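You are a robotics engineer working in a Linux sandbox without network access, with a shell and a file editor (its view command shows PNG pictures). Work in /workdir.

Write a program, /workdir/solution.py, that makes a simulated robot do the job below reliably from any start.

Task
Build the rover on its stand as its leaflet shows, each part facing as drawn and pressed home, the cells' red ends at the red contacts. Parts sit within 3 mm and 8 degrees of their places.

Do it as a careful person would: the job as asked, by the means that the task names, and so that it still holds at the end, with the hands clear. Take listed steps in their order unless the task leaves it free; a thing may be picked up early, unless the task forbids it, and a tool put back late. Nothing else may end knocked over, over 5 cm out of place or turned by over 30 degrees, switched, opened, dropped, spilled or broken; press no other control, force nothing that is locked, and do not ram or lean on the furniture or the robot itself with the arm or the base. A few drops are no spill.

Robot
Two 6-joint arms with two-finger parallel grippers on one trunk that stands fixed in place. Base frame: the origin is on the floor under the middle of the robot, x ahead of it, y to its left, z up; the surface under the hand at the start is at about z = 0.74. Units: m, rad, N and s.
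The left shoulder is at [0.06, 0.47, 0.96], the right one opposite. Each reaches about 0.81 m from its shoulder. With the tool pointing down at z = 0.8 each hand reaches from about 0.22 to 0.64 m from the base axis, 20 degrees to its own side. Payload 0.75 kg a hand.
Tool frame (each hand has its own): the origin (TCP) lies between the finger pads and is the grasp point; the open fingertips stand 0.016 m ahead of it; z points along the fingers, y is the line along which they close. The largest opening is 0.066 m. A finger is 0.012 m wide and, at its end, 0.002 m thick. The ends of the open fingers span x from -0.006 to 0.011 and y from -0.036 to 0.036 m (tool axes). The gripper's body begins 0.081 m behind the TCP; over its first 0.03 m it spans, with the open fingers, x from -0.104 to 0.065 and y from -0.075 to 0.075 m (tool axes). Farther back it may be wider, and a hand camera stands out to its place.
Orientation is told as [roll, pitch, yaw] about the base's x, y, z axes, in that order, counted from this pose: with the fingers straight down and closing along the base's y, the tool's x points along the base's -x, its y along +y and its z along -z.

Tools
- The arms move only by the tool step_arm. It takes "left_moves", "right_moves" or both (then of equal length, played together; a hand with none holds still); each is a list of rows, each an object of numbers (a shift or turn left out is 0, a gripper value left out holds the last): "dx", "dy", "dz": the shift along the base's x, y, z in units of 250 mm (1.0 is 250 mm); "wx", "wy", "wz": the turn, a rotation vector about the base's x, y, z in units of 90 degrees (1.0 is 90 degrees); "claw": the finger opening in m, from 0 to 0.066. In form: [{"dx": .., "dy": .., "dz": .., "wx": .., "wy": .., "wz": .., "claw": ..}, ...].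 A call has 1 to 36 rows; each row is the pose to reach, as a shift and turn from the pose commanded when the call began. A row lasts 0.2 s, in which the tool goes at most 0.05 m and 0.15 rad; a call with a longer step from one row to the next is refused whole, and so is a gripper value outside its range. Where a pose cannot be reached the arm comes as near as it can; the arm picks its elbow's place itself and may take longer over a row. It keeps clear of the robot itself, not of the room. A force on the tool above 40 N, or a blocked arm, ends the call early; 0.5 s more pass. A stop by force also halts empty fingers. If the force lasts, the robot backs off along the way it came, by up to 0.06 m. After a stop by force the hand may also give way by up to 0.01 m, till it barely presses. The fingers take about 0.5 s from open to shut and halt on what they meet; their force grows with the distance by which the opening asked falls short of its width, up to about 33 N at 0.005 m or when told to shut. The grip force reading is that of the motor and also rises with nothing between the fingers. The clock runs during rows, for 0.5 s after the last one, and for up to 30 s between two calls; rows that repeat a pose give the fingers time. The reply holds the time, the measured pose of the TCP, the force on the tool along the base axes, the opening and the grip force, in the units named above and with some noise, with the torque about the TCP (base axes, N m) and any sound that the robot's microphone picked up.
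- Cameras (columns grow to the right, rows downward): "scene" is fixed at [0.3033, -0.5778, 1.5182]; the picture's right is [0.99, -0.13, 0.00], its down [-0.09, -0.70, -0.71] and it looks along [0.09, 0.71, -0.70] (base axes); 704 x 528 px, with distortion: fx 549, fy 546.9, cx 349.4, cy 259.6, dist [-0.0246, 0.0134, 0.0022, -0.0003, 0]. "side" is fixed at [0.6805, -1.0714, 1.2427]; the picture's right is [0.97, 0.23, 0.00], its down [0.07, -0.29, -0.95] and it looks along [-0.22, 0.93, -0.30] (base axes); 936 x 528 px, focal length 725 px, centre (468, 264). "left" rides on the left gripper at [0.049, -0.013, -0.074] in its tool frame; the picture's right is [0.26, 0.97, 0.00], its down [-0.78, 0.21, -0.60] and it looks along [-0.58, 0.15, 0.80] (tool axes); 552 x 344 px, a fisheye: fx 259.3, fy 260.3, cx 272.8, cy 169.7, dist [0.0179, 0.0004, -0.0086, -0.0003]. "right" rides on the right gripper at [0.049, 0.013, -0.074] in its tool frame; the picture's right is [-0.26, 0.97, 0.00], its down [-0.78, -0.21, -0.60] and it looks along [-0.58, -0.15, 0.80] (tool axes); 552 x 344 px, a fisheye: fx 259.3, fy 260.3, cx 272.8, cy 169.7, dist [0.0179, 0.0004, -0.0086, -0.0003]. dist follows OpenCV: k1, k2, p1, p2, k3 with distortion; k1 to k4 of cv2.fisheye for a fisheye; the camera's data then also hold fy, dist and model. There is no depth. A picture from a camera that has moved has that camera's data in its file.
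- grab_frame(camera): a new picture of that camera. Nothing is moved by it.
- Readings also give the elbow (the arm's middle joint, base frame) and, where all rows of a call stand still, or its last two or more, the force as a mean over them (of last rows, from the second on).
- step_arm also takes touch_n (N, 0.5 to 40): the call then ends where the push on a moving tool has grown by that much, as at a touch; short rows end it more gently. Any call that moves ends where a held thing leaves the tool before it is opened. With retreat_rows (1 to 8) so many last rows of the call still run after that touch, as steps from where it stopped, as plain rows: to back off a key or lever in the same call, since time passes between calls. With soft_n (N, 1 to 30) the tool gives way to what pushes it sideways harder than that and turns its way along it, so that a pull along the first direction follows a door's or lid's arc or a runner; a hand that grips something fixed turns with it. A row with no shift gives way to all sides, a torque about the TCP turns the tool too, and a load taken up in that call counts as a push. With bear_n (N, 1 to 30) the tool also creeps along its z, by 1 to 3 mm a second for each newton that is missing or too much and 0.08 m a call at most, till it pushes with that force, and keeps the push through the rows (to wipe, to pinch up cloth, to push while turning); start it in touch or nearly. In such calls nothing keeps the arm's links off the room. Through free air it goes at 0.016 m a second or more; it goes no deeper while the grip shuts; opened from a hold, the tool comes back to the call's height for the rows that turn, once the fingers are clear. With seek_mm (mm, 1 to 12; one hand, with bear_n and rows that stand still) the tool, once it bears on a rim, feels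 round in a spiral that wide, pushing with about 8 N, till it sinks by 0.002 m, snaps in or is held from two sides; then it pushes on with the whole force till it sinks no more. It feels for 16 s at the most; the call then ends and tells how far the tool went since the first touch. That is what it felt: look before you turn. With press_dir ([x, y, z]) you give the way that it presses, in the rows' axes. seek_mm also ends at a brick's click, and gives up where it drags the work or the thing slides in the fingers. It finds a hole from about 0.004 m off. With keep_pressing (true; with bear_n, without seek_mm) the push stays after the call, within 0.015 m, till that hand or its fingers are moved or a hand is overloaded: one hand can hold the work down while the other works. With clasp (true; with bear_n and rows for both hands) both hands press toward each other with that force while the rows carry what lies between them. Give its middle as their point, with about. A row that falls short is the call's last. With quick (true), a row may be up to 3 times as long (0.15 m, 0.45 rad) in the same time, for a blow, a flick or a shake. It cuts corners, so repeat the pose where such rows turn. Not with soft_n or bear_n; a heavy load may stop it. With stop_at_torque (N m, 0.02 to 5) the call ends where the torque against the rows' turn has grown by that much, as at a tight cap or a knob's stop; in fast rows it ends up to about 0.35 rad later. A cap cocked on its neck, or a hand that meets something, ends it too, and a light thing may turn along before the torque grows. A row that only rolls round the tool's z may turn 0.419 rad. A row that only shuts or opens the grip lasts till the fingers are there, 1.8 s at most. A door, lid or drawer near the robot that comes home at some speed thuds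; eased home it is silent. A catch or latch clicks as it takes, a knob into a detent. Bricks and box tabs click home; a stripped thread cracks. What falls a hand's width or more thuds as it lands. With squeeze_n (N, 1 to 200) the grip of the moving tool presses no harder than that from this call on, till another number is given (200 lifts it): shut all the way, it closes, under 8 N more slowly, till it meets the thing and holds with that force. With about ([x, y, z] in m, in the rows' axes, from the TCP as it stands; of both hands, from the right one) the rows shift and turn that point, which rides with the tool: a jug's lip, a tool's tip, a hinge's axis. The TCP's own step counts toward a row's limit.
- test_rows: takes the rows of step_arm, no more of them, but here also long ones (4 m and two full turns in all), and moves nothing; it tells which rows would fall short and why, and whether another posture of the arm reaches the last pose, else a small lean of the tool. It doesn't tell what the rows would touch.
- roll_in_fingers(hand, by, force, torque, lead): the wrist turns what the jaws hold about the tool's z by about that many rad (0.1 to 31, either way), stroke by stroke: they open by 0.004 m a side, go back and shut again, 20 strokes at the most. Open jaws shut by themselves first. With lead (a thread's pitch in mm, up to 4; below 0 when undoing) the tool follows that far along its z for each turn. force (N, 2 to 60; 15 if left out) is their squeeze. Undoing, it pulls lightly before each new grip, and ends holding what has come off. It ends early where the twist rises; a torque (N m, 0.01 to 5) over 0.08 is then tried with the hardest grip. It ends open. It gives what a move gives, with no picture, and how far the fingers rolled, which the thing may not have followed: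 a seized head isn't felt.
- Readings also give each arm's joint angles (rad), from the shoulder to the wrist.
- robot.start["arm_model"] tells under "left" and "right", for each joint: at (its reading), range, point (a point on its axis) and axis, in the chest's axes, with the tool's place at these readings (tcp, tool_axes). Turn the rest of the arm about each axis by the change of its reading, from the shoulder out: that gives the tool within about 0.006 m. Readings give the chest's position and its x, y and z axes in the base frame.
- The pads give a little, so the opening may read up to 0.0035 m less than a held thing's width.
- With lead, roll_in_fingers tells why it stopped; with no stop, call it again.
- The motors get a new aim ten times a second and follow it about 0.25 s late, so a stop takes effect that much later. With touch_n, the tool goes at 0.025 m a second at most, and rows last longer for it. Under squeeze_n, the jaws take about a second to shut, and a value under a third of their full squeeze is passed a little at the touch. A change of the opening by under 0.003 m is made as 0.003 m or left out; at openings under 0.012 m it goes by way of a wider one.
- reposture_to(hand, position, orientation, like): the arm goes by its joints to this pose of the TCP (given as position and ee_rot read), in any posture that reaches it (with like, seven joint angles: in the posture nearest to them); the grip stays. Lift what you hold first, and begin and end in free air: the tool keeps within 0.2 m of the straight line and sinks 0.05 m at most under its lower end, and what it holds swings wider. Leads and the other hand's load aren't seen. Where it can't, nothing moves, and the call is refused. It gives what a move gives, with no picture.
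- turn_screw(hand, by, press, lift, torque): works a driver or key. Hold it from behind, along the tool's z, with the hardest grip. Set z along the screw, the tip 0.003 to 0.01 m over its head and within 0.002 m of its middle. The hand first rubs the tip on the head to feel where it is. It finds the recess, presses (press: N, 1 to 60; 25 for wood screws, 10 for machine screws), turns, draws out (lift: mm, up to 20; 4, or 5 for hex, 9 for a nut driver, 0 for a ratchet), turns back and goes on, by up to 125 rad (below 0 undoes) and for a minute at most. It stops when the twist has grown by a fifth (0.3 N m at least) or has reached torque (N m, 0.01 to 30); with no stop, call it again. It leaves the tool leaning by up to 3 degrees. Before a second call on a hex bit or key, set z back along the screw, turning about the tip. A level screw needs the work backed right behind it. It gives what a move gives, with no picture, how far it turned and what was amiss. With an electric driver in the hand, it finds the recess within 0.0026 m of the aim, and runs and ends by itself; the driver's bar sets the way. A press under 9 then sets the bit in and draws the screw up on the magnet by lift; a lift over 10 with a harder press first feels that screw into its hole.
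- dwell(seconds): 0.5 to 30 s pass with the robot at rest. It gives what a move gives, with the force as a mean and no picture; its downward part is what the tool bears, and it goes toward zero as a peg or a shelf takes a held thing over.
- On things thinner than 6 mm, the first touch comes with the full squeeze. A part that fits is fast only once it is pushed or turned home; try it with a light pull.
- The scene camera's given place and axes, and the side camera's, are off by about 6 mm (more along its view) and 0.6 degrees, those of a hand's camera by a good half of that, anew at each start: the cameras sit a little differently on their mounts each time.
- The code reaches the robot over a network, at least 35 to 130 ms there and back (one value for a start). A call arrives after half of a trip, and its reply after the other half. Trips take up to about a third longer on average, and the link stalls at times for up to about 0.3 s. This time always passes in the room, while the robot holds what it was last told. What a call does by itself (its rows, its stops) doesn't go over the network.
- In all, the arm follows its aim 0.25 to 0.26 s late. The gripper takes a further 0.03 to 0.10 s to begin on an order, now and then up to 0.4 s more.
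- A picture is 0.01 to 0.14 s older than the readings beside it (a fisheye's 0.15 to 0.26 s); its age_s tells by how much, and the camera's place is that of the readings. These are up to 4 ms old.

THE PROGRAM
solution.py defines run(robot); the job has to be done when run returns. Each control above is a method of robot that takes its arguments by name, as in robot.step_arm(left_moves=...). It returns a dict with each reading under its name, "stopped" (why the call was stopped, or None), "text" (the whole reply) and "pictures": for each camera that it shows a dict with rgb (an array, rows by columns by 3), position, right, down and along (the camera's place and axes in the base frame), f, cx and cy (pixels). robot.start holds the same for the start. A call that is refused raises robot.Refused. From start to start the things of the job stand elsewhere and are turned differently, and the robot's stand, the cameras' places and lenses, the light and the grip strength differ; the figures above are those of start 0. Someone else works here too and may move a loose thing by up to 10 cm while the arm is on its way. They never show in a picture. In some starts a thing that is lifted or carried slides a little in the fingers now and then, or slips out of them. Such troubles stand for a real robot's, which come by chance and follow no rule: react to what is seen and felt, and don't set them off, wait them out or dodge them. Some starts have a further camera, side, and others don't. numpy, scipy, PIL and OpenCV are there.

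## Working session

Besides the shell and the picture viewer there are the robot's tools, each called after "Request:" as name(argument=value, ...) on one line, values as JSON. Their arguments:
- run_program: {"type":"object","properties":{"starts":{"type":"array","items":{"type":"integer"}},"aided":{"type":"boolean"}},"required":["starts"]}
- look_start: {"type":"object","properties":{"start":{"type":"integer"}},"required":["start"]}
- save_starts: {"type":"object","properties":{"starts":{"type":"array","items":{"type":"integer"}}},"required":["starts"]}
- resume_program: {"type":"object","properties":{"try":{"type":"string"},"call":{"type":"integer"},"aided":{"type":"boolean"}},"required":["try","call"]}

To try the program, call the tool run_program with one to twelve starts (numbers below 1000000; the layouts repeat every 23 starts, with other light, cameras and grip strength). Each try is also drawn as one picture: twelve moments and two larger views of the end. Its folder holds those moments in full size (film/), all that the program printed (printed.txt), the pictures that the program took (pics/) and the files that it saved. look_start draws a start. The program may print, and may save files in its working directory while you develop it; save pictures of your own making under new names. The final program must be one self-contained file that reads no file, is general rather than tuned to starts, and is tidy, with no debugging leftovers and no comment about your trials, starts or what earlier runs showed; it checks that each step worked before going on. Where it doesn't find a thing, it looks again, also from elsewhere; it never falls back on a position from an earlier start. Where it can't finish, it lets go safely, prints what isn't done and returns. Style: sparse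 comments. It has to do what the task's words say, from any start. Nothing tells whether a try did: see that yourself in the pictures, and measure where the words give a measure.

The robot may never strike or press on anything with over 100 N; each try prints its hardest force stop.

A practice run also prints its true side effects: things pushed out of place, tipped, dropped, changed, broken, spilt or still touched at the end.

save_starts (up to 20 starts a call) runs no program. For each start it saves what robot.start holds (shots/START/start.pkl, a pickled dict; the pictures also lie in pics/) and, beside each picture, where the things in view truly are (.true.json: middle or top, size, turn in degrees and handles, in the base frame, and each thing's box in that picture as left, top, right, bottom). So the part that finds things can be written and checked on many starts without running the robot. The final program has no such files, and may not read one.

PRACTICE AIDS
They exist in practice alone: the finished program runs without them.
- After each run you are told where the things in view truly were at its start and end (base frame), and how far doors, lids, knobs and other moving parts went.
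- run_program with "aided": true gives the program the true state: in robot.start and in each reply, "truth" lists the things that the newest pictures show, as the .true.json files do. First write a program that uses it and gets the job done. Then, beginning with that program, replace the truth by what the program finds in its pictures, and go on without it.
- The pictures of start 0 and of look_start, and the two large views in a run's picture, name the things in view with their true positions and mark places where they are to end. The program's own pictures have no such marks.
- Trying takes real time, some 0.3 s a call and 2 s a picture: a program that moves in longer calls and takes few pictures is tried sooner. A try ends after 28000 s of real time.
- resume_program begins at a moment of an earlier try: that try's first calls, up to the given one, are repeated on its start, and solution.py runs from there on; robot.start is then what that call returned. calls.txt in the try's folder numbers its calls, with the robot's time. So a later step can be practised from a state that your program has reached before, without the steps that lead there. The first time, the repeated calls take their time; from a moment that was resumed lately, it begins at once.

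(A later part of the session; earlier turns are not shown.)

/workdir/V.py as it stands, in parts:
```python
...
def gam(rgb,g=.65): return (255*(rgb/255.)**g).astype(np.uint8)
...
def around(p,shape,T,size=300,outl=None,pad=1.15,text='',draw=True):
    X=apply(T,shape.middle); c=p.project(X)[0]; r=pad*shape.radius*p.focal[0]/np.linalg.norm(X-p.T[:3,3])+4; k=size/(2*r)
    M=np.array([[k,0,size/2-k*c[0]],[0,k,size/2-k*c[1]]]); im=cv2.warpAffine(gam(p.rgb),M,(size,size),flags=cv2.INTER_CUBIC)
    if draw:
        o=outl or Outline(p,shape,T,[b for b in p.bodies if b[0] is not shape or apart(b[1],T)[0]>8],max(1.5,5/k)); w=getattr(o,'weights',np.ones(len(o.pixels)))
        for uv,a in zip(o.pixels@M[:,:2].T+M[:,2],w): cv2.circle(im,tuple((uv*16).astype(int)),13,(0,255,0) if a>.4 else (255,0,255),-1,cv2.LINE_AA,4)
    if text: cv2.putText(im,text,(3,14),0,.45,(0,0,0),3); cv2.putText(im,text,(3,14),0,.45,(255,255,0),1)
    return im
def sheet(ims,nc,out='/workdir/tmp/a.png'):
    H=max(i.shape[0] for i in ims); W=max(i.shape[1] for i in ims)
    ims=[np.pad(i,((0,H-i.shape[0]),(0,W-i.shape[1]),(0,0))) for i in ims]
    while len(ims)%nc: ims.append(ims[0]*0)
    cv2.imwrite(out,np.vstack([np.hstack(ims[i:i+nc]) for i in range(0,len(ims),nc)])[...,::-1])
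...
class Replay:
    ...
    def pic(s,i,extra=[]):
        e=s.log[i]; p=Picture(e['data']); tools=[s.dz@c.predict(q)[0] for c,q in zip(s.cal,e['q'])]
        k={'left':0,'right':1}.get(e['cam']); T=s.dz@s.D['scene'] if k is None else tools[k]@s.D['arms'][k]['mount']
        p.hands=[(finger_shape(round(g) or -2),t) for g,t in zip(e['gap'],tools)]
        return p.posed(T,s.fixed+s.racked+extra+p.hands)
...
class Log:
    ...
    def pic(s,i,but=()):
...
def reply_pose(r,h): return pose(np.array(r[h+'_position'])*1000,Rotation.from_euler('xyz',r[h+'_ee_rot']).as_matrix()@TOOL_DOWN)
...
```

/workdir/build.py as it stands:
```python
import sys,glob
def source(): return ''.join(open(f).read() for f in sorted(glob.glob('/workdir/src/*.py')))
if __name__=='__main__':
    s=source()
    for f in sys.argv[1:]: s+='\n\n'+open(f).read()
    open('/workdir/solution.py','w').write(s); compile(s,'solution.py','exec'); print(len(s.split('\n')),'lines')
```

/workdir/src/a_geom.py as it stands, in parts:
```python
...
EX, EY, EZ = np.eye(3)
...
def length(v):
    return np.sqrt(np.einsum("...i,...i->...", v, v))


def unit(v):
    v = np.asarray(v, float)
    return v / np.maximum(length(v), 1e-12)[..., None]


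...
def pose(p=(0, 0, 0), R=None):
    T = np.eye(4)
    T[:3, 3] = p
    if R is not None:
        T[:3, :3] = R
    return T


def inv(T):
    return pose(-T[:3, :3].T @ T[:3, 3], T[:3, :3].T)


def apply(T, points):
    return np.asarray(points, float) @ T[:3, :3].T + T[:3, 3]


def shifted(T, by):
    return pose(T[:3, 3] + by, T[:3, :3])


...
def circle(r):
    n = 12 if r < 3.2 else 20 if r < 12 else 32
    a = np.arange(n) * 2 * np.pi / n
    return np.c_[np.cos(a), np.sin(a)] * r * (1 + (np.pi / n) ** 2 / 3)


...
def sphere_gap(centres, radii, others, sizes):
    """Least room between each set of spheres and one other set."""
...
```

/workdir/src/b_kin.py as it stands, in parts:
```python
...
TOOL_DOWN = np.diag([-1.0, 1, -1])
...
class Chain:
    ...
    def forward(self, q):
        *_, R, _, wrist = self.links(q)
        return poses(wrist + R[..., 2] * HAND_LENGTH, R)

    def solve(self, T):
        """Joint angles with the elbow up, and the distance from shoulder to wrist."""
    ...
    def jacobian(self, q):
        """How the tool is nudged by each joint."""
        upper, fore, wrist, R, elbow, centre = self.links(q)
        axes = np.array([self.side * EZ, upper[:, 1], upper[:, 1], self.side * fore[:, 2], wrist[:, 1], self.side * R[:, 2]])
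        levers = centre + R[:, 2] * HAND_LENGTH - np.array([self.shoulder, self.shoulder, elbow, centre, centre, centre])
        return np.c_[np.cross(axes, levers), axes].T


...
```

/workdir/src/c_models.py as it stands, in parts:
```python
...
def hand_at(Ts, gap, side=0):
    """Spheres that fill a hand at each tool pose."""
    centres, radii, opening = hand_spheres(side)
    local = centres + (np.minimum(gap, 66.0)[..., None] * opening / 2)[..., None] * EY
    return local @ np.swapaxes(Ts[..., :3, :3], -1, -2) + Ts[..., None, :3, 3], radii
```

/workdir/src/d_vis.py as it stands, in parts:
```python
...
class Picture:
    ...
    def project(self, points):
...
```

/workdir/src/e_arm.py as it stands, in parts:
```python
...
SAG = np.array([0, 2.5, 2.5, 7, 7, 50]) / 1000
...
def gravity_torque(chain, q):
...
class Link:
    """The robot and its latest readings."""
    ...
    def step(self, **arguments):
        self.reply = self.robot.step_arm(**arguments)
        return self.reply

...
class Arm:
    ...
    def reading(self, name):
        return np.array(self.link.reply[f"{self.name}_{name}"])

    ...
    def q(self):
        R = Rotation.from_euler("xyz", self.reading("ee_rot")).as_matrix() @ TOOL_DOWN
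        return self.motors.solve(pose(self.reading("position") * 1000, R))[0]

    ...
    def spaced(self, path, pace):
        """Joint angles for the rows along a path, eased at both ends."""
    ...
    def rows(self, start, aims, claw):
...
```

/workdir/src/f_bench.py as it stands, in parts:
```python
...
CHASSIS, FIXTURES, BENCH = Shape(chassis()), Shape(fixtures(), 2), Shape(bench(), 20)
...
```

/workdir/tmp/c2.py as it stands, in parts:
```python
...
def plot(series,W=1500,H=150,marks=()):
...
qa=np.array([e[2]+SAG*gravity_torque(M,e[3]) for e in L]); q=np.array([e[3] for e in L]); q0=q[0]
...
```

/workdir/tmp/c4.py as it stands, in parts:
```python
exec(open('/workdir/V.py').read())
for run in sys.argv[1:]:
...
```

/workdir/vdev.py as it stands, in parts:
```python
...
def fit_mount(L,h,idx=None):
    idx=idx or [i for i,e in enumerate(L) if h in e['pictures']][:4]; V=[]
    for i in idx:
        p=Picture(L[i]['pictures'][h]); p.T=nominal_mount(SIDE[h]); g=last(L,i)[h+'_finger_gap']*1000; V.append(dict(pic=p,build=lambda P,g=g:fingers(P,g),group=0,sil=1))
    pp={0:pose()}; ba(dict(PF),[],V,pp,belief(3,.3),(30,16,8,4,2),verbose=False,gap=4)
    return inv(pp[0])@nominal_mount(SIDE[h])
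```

View /workdir/tmp/a.png

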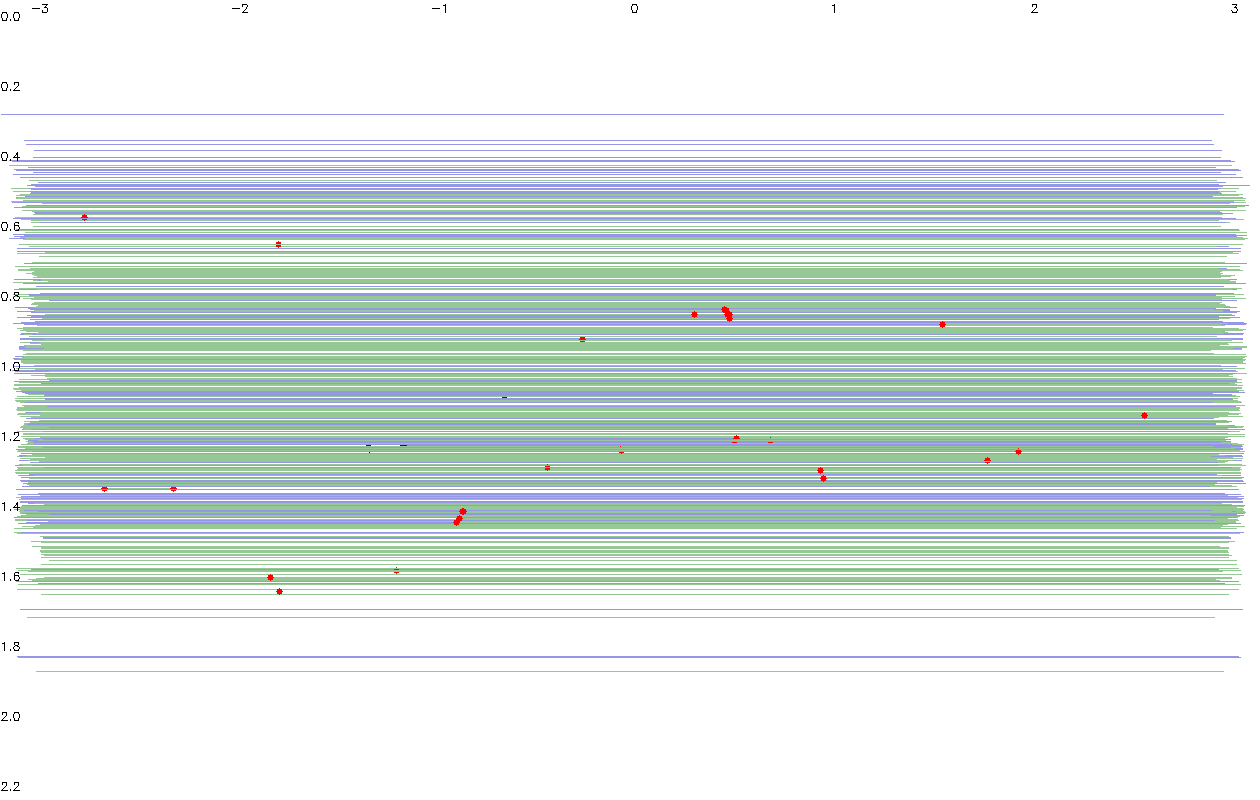

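```bash
cd /workdir; cat > tmp/c6.py <<'EOF'
exec(open('/workdir/V.py').read())
np.set_printoptions(precision=0)
for run in sys.argv[1:]:
    L=Log(run); seen=[]
    for k,r in L.calls:
        if r and 'robot\'s body' in r['text']:
            h='left' if 'left_moves' in k else 'right'; o='right' if h=='left' else 'left'; T=reply_pose(r,h)
            if any(length(T[:3,3]-s)<15 for s in seen): continue
            seen.append(T[:3,3]); c,rad=hand_at(T,np.array(30.),-1 if h=='left' else 1); d=np.hypot(c[:,0],c[:,1])-rad
            c2,rad2=hand_at(reply_pose(r,o),np.array(30.),1 if h=='left' else -1)
            print(h,'tcp',T[:3,3],'wrist',apply(T,(0,0,-200)),'cam',apply(T,(50,0,-85)),'blk',apply(T,(-80,0,-104)),'elbow',np.array(r[h+'_elbow'])*1000,'axis d %.0f minx %.0f'%(d.min(),(c[:,0]-rad).min()),'other %.0f'%sphere_gap(c[None],rad,c2,rad2)[0])
EOF
python tmp/c6.py 011_start13 011_start0; ls runs/011_start0/film; python - <<'EOF'
exec(open('/workdir/V.py').read())
L=Log('011_start0'); ims=[]
for i in (110,111,124,125): ims.append(cv2.resize(gam(L.pic(i).rgb),None,fx=1.3,fy=1.3,interpolation=cv2.INTER_CUBIC))
L=Log('011_start13')
for i in (94,101): ims.append(cv2.resize(gam(L.pic(i).rgb),None,fx=1.3,fy=1.3,interpolation=cv2.INTER_CUBIC))
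sheet(ims,2)
EOF
```

```text
left tcp [288.  10. 788.] wrist [193. -52. 952.] cam [274. -59. 857.] blk [197.  46. 875.] elbow [ 128.  204. 1095.] axis d 150 minx 143 other 346
right tcp [327. 113. 858.] wrist [154.  80. 953.] cam [277.  70. 931.] blk [199. 142. 854.] elbow [ 108. -190. 1075.] axis d 124 minx 104 other 277
right tcp [ 307. -283.  844.] wrist [ 227. -138.  957.] cam [ 312. -225.  923.] blk [ 203. -203.  852.] elbow [ 147. -298. 1198.] axis d 216 minx 165 other 518
left tcp [253.   4. 867.] wrist [ 71.  16. 948.] cam [192.  45. 933.] blk [132. -47. 860.] elbow [  66.  234. 1154.] axis d 22 minx 21 other 29
left tcp [286.  57. 813.] wrist [219. -47. 970.] cam [297.  27. 906.] blk [187. -20. 852.] elbow [ 140.  211. 1101.] axis d 149 minx 149 other 337
left tcp [290.  89. 799.] wrist [162. 139. 945.] cam [208.  69. 852.] blk [267. 180. 890.] elbow [ 116.  289. 1200.] axis d 164 minx 112 other 498
left tcp [ 225. -170.  894.] wrist [ 61. -56. 885.] cam [ 151. -133.  842.] blk [148. -93. 967.] elbow [  61.  183. 1066.] axis d 33 minx 11 other 56
left tcp [318.  90. 867.] wrist [162.  25. 975.] cam [276.  76. 955.] blk [200.  35. 856.] elbow [ 111.  250. 1167.] axis d 114 minx 112 other 417
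left tcp [233.  -3. 859.] wrist [ 74. -72. 959.] cam [196. -58. 933.] blk [102.   1. 861.] elbow [  67.  196. 1095.] axis d 53 minx 24 other 374
left tcp [262.  73. 825.] wrist [154.   2. 978.] cam [181.  77. 881.] blk [262. -19. 919.] elbow [ 107.  239. 1155.] axis d 104 minx 104 other 387
left tcp [280.  72. 784.] wrist [236. -21. 955.] cam [288.  66. 882.] blk [213. -30. 833.] elbow [ 150.  220. 1112.] axis d 174 minx 173 other 361
00_0s.png
01_35s.png
02_74s.png
03_120s.png
04_168s.png
05_233s.png
06_290s.png
07_405s.png
08_564s.png
09_697s.png
10_814s.png
11_933s.png
```

View /workdir/tmp/a.png

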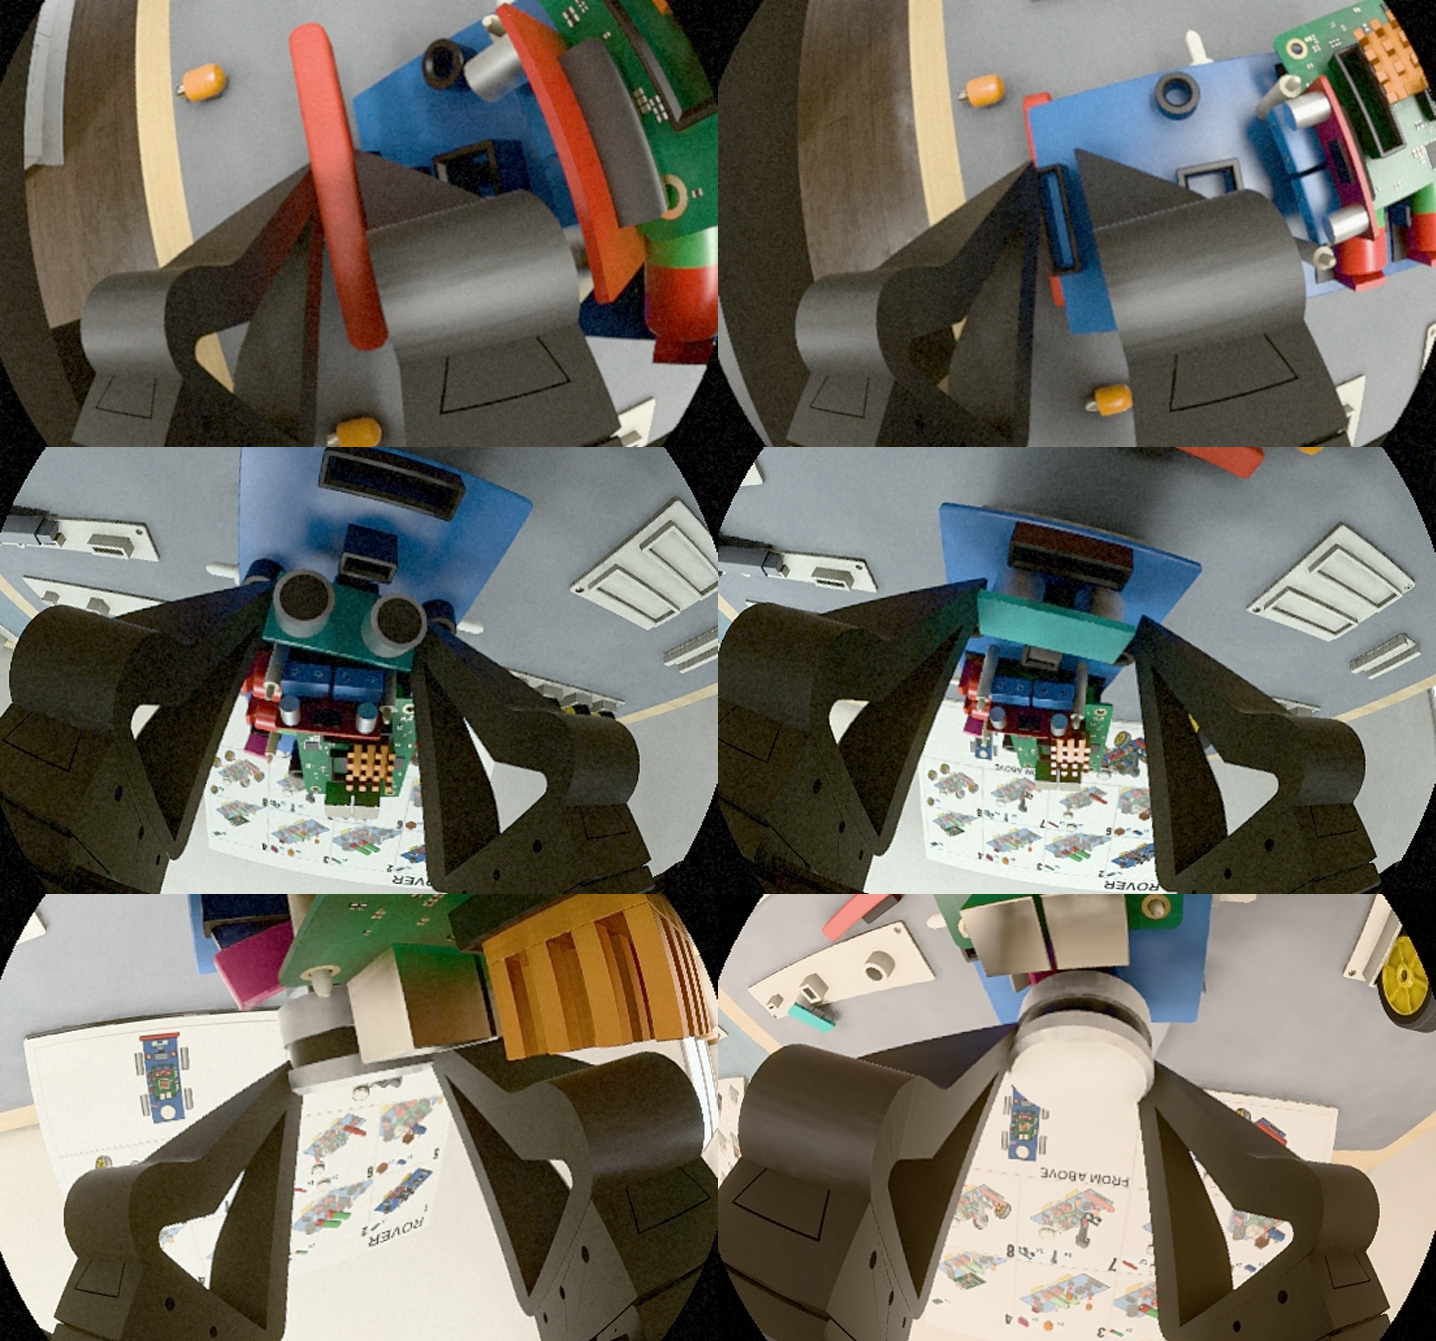

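```bash
cd /workdir; cat > tmp/c7.py <<'EOF'
exec(open('/workdir/V.py').read())
np.set_printoptions(precision=0)
ev,ok=[],[]
for run in ('011_start13','011_start0'):
    L=Log(run)
    for k,r in L.calls:
        if not r: continue
        h='left' if 'left_moves' in k else 'right'; o='right' if h=='left' else 'left'; T=reply_pose(r,h); c,rad=hand_at(T,np.array(r[h+'_finger_gap']*1000),-1 if h=='left' else 1)
        c2,rad2=hand_at(reply_pose(r,o),np.array(30.),1 if h=='left' else -1)
        if 'robot\'s body' in r['text']:
            if sphere_gap(c[None],rad,c2,rad2)[0]>100 and not any(length(c[0]-e[0][0])<10 for e in ev): ev.append((c,rad))
        else: ok.append((c,rad))
def d(e,X,Z): return (np.hypot(np.maximum(e[0][:,0]-X,0),np.maximum(e[0][:,2]-Z,0))-e[1]).min()
res=[]
for X in range(120,220,5):
    for Z in range(760,860,5):
        a=np.array([d(e,X,Z) for e in ev]); b=np.sort([d(e,X,Z) for e in ok])[:4]; res.append((a.std(),X,Z,a,b))
for r in sorted(res,key=lambda r:r[0])[:6]: print(r)
# picture of the bench edge
L=Log('011_start0'); ims=[]
for i in (0,1,2,3,4,5,6,7,8,9):
    p=L.pic(i) if i>8 else None
for i in (9,13,17,35,53,104):
    p=L.pic(i); im=cv2.resize(gam(p.rgb,.5),None,fx=1.3,fy=1.3)
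    for X,Z,col in ((150,800,(255,0,0)),(170,800,(0,255,0)),(150,830,(0,0,255)),(170,830,(255,255,0))):
        for u,v in p.project(np.array([(X,y,Z) for y in range(-700,700,30)])-L.c): cv2.circle(im,(int(u*1.3),int(v*1.3)),2,col,-1)
    ims.append(im[:450,:720])
sheet(ims,2)
EOF
python tmp/c7.py
```

```text
(np.float64(5.136312265788308), 175, 835, array([ -0.,  -7.,  -2., -13.,  -6.,  -5., -13.,   5.,  -2.,  -5.]), array([-18., -15., -14., -14.]))
(np.float64(5.175802639501204), 175, 830, array([ 1., -4.,  2., -9., -6., -1., -8., 10., -2., -5.]), array([-13., -10.,  -9.,  -9.]))
(np.float64(5.205416803778294), 180, 835, array([ -5., -11.,  -5., -16., -11.,  -8., -13.,   4.,  -7., -10.]), array([-18., -15., -14., -14.]))
(np.float64(5.2704863004902425), 170, 830, array([ 6., -0.,  5., -6., -1.,  2., -8., 11.,  3.,  0.]), array([-13., -10.,  -9.,  -9.]))
(np.float64(5.289941023287433), 180, 840, array([ -5., -14.,  -9., -19., -11., -12., -18.,  -1.,  -7., -10.]), array([-23., -20., -19., -19.]))
(np.float64(5.327131807191216), 170, 825, array([ 7.,  3.,  9., -2.,  1.,  6., -3., 16.,  4.,  0.]), array([-8., -5., -4., -4.]))
```

View /workdir/tmp/a.png

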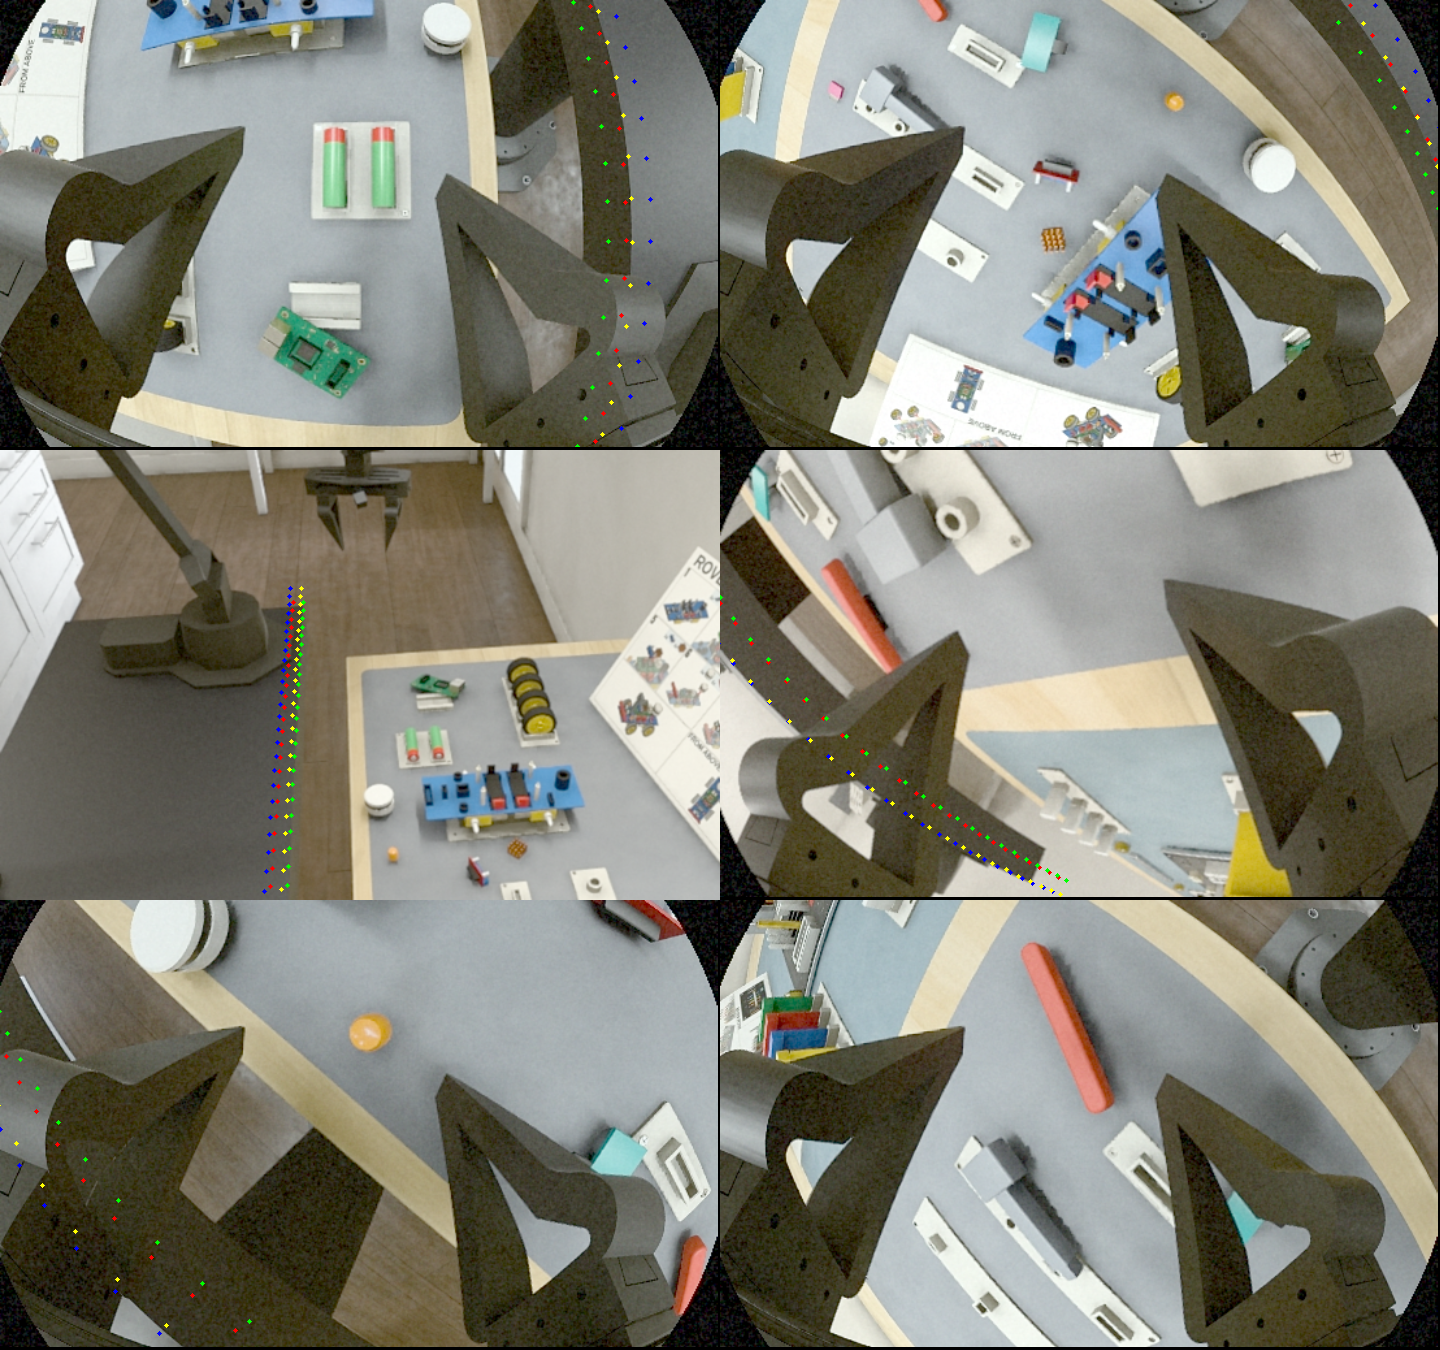

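```bash
cd /workdir; python - <<'EOF'
exec(open('/workdir/V.py').read())
c=[]
for run in ('011_start0','011_start13'):
    L=Log(run)
    for i,e in enumerate(L.pics):
        if i<10 or e['cam']=='scene' or (run=='011_start0' and i>100) or i>90: continue
        k=e['cam']=='right'; T=e['tool'][k]@e['mount'][k]; v=T[:3,3]-(0,0,30); el=np.degrees(np.arcsin(unit(v)[2]))
        if -unit(v)@T[:3,2]>0.72 and length(v)<330 and el<42: c.append((el,length(v),run,i,T[:3,3]))
c.sort(key=lambda x:x[0]); ims=[]; Ls={}
for el,d,run,i,X in c[:6]:
    print(round(el),round(d),run,i,X); L=Ls.setdefault(run,Log(run)); p=L.pic(i)
    ims.append(around(p,CHASSIS,pose((0,0,-25)),700,pad=.95,draw=False)[100:600])
sheet(ims,2)
EOF
```

```text
12 221 011_start0 87 [-170.96 -132.92   75.65]
14 193 011_start0 88 [-140.38 -123.82   76.34]
17 211 011_start13 37 [-197.65   40.15   92.16]
17 271 011_start13 38 [ -34.45 -256.96  110.47]
17 303 011_start13 81 [  37.59 -286.44  120.02]
18 246 011_start13 35 [-228.06  -54.74  104.25]
```

View /workdir/tmp/a.png

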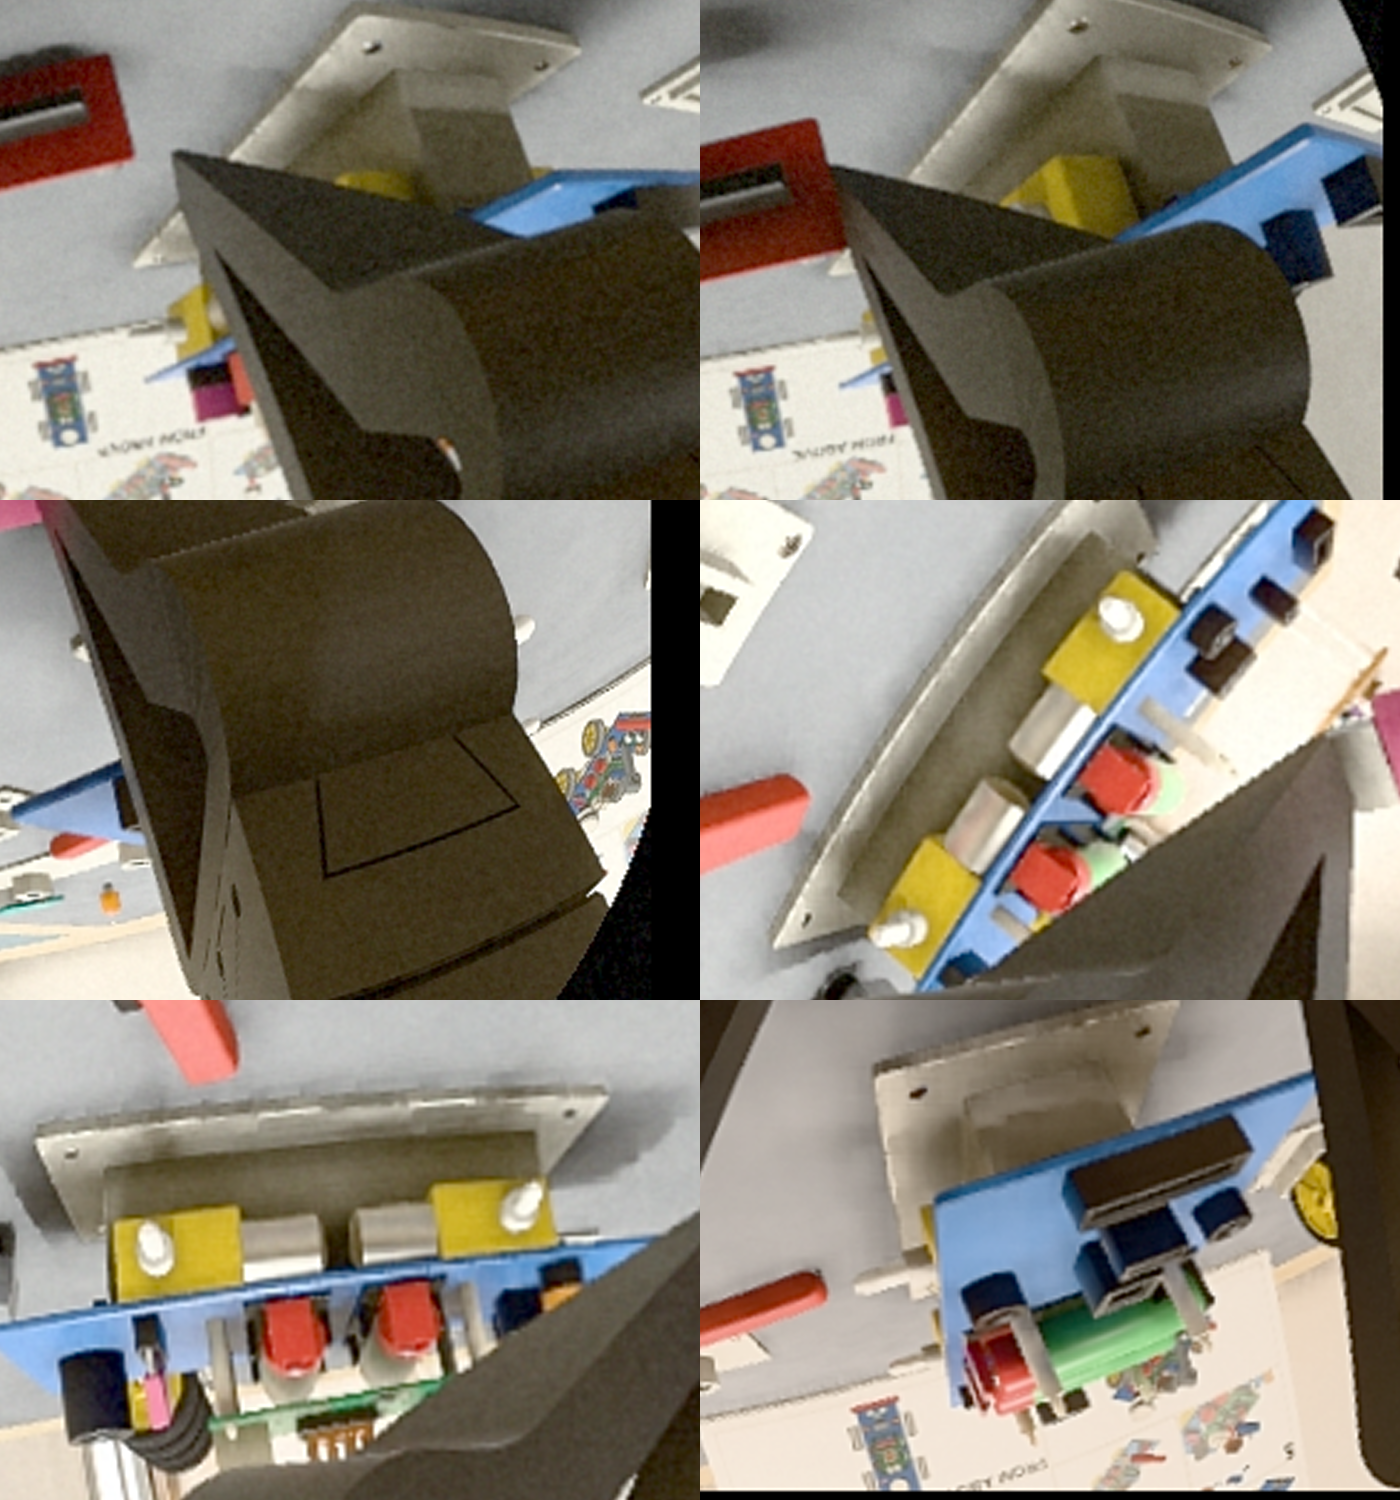

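```bash
cd /workdir; cat > tmp/c8.py <<'EOF'
exec(open('/workdir/tmp/c2.py').read().split("plot([('q%d'")[0])
F=np.array([e[5] for e in L]); A=[]
for x,a in zip(q,qa):
    J=M.jacobian(x); J[:3]/=1000; A.append(-(np.linalg.inv(J.T)*(a-x))[:3])
A=np.array(A); X=np.concatenate([A,np.tile(np.eye(3),(len(A),1,1))],2).reshape(-1,9)
k=np.linalg.lstsq(X,F.ravel(),rcond=None)[0]; print(k, (F.ravel()-X@k).reshape(-1,3).std(0), F.std(0))
J=M.jacobian(q[0]); J[:3]/=1000; tau=-F@J[:3]
plot([('tau%d'%j,[(qa[:,j]-q[:,j])*k[j]*10,tau[:,j]*10]) for j in range(3)]+[('F%d'%j,[(X@k).reshape(-1,3)[:,j],F[:,j]]) for j in range(3)],marks=marks,H=190)
EOF
python tmp/c8.py runs/012_start13/log.pkl
```

```text
[ -0.85  33.17  19.4  -16.57 -53.05  15.07  -0.18   0.14   0.34] [1.82 1.65 0.8 ] [2.53 2.31 0.71]
```

View /workdir/tmp/a.png

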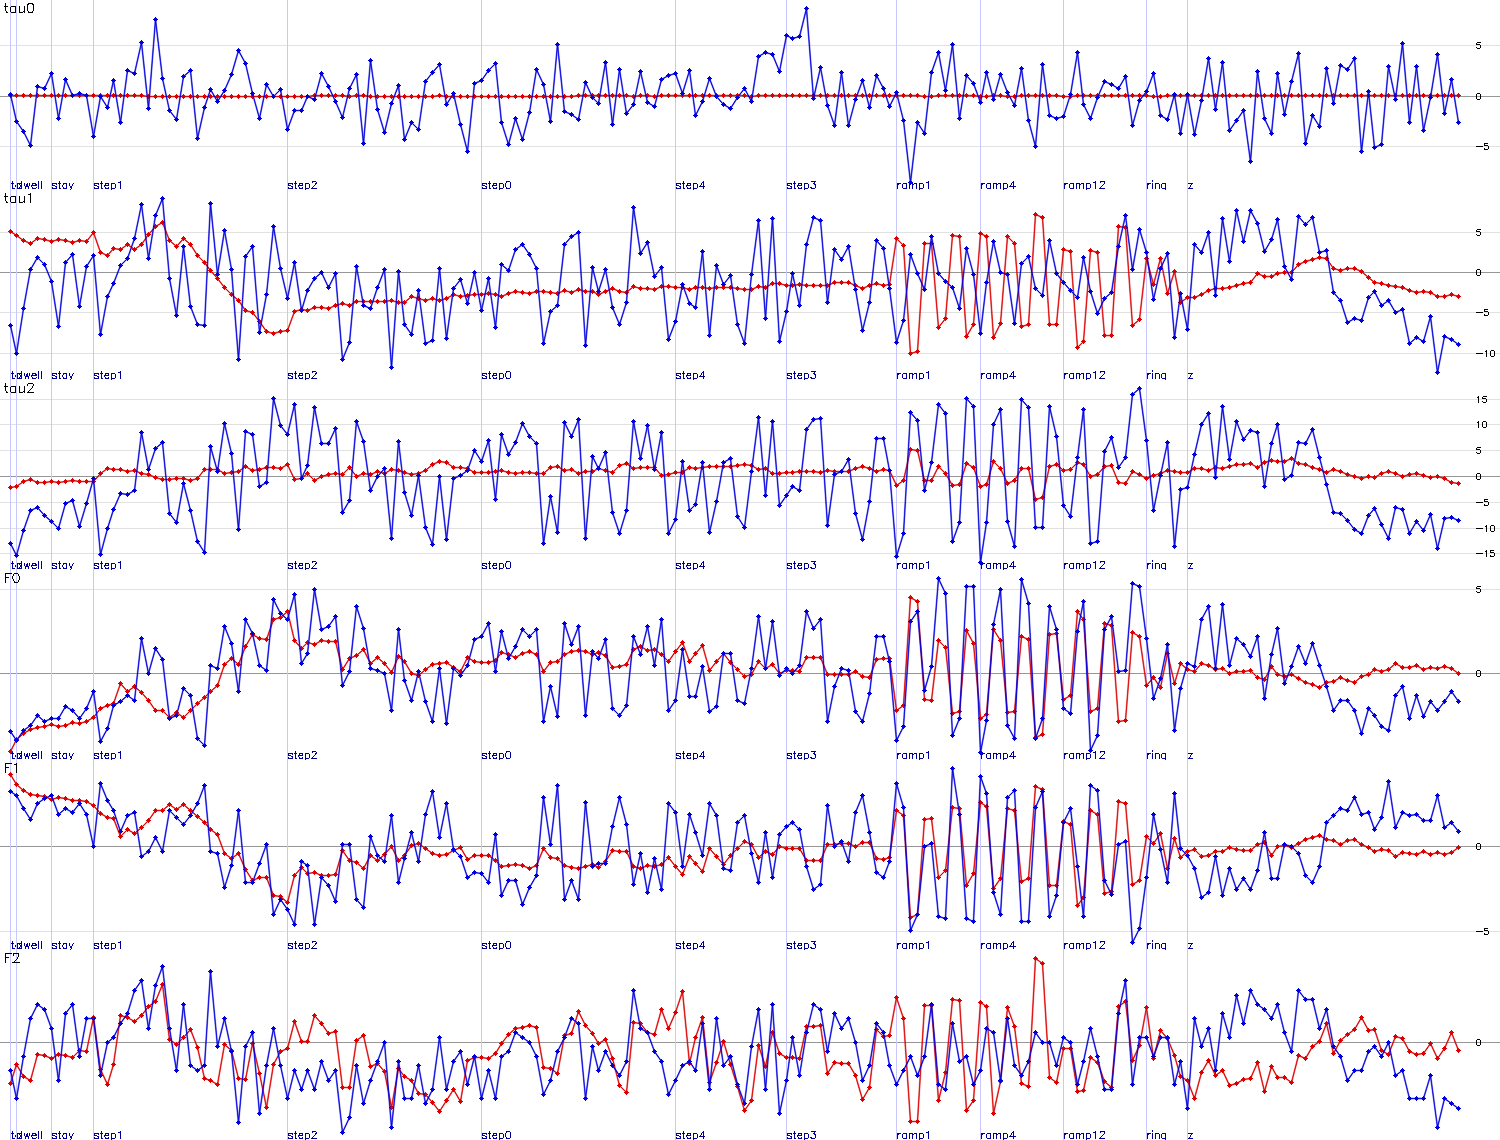

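```bash
cd /workdir; cat > t_press.py <<'EOF'
import pickle
def run(robot):
    link = Link(robot); arm = Arm(link, "left"); M = arm.motors; LOG = []
    S = dict(qa=arm.q - SAG * gravity_torque(M, arm.q))
    def log(tag):
        r = link.reply; LOG.append((tag, r["t"], S["qa"].copy(), arm.q, arm.reading("torque"), arm.reading("ft_force"), r["stopped"], r["text"]))
    def go(qs, tag, **k):
        r = link.step(**arm.rows(M.forward(S["qa"]), [M.forward(q) for q in qs], 0), **k); S["qa"] = np.array(qs[-1]); log(tag)
        if r["stopped"]: S["qa"] = arm.q
    def dz(d, tag): go([M.solve(shifted(M.forward(S["qa"]), d * EZ))[0]] * 2, tag)
    for xy in ((420, 360), (615, 330)):
        go(arm.spaced([S["qa"], M.solve(pose((*xy, 900), TOOL_DOWN))[0]], 0.8), "to")
        go(arm.spaced([S["qa"], M.solve(pose((*xy, 790), TOOL_DOWN))[0]], 0.4), "to")
        while arm.reading("ft_force")[2] < 22: dz(-3, "down")
        for _ in range(12): dz(3, "up")
        while arm.reading("ft_force")[2] < 4: dz(-2, "touch")
        for _ in range(5):
            J = M.jacobian(arm.q)
            go([S["qa"] + np.array([2.5, 2.5, 2.5, 7, 7, 50]) * 1e-6 * (J[:3].T @ (-4 * EZ))] * 2, "pure")
        for _ in range(12): dz(3, "up")
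        while arm.reading("ft_force")[2] < 4: dz(-2, "touch")
        keep = S["qa"]
        for n in (10, 20, 20):
            link.step(**arm.rows(np.eye(4), [np.eye(4)] * 12, 0), bear_n=n, soft_n=2, press_dir=[0, 0, -1]); log("soft%d" % n)
        go([S["qa"]] * 3, "stay")
        for _ in range(10): dz(4, "up")
        S["qa"] = arm.q
        go(arm.spaced([S["qa"], M.solve(pose((*xy, 900), TOOL_DOWN))[0]], 0.8), "to")
    pickle.dump(LOG, open("log.pkl", "wb"))
EOF
python build.py t_press.py
```

```text
2094 lines
```

Request:
run_program(starts=[13])

```text
start 13: the program ran to its end; ended at 186 s after 169 calls; force stops 1, the hardest at 40 N; side effects: none; picture: runs/013_start13/film.png
truly, at the start (base frame, m): rover wheel middle [0.555, 0.339, 0.771], turned 0.0 degrees; rover wheel middle [0.555, 0.293, 0.771], turned 0.0 degrees; rover wheel middle [0.555, 0.247, 0.771], turned 0.0 degrees; rover wheel middle [0.555, 0.201, 0.771], turned 0.0 degrees; rover cell middle [0.347, 0.19, 0.753], turned -90.0 degrees; rover cell middle [0.387, 0.19, 0.753], turned -90.0 degrees; rover computer middle [0.552, 0.418, 0.748], turned -154.0 degrees; rover heat sink middle [0.458, 0.236, 0.748], turned 124.0 degrees; motor board middle [0.438, -0.308, 0.749], turned 177.0 degrees; rover fuse middle [0.31, 0.03, 0.743], turned 148.0 degrees; rover lamp middle [0.663, -0.207, 0.752], turned -27.0 degrees; rover lamp middle [0.487, -0.328, 0.752], turned -123.0 degrees; laser scanner middle [0.331, -0.309, 0.758], turned 1.0 degrees; camera mast middle [0.633, 0.057, 0.749], turned -101.0 degrees; range sensor middle [0.589, -0.218, 0.75], turned 16.0 degrees; rover bumper middle [0.519, -0.092, 0.746], turned -76.0 degrees
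truly, at the end (base frame, m): rover wheel middle [0.555, 0.339, 0.771], turned 0.0 degrees; rover wheel middle [0.555, 0.293, 0.771], turned 0.0 degrees; rover wheel middle [0.555, 0.247, 0.771], turned 0.0 degrees; rover wheel middle [0.555, 0.201, 0.771], turned 0.0 degrees; rover cell middle [0.347, 0.19, 0.753], turned -90.0 degrees; rover cell middle [0.387, 0.19, 0.753], turned -90.0 degrees; rover computer middle [0.552, 0.418, 0.748], turned -154.0 degrees; rover heat sink middle [0.458, 0.236, 0.748], turned 124.0 degrees; motor board middle [0.438, -0.308, 0.749], turned 177.0 degrees; rover fuse middle [0.31, 0.03, 0.743], turned 148.0 degrees; rover lamp middle [0.663, -0.207, 0.752], turned -27.0 degrees; rover lamp middle [0.487, -0.328, 0.752], turned -123.0 degrees; laser scanner middle [0.331, -0.309, 0.758], turned 1.0 degrees; camera mast middle [0.633, 0.057, 0.749], turned -101.0 degrees; range sensor middle [0.589, -0.218, 0.75], turned 16.0 degrees; rover bumper middle [0.519, -0.092, 0.746], turned -76.0 degrees
```

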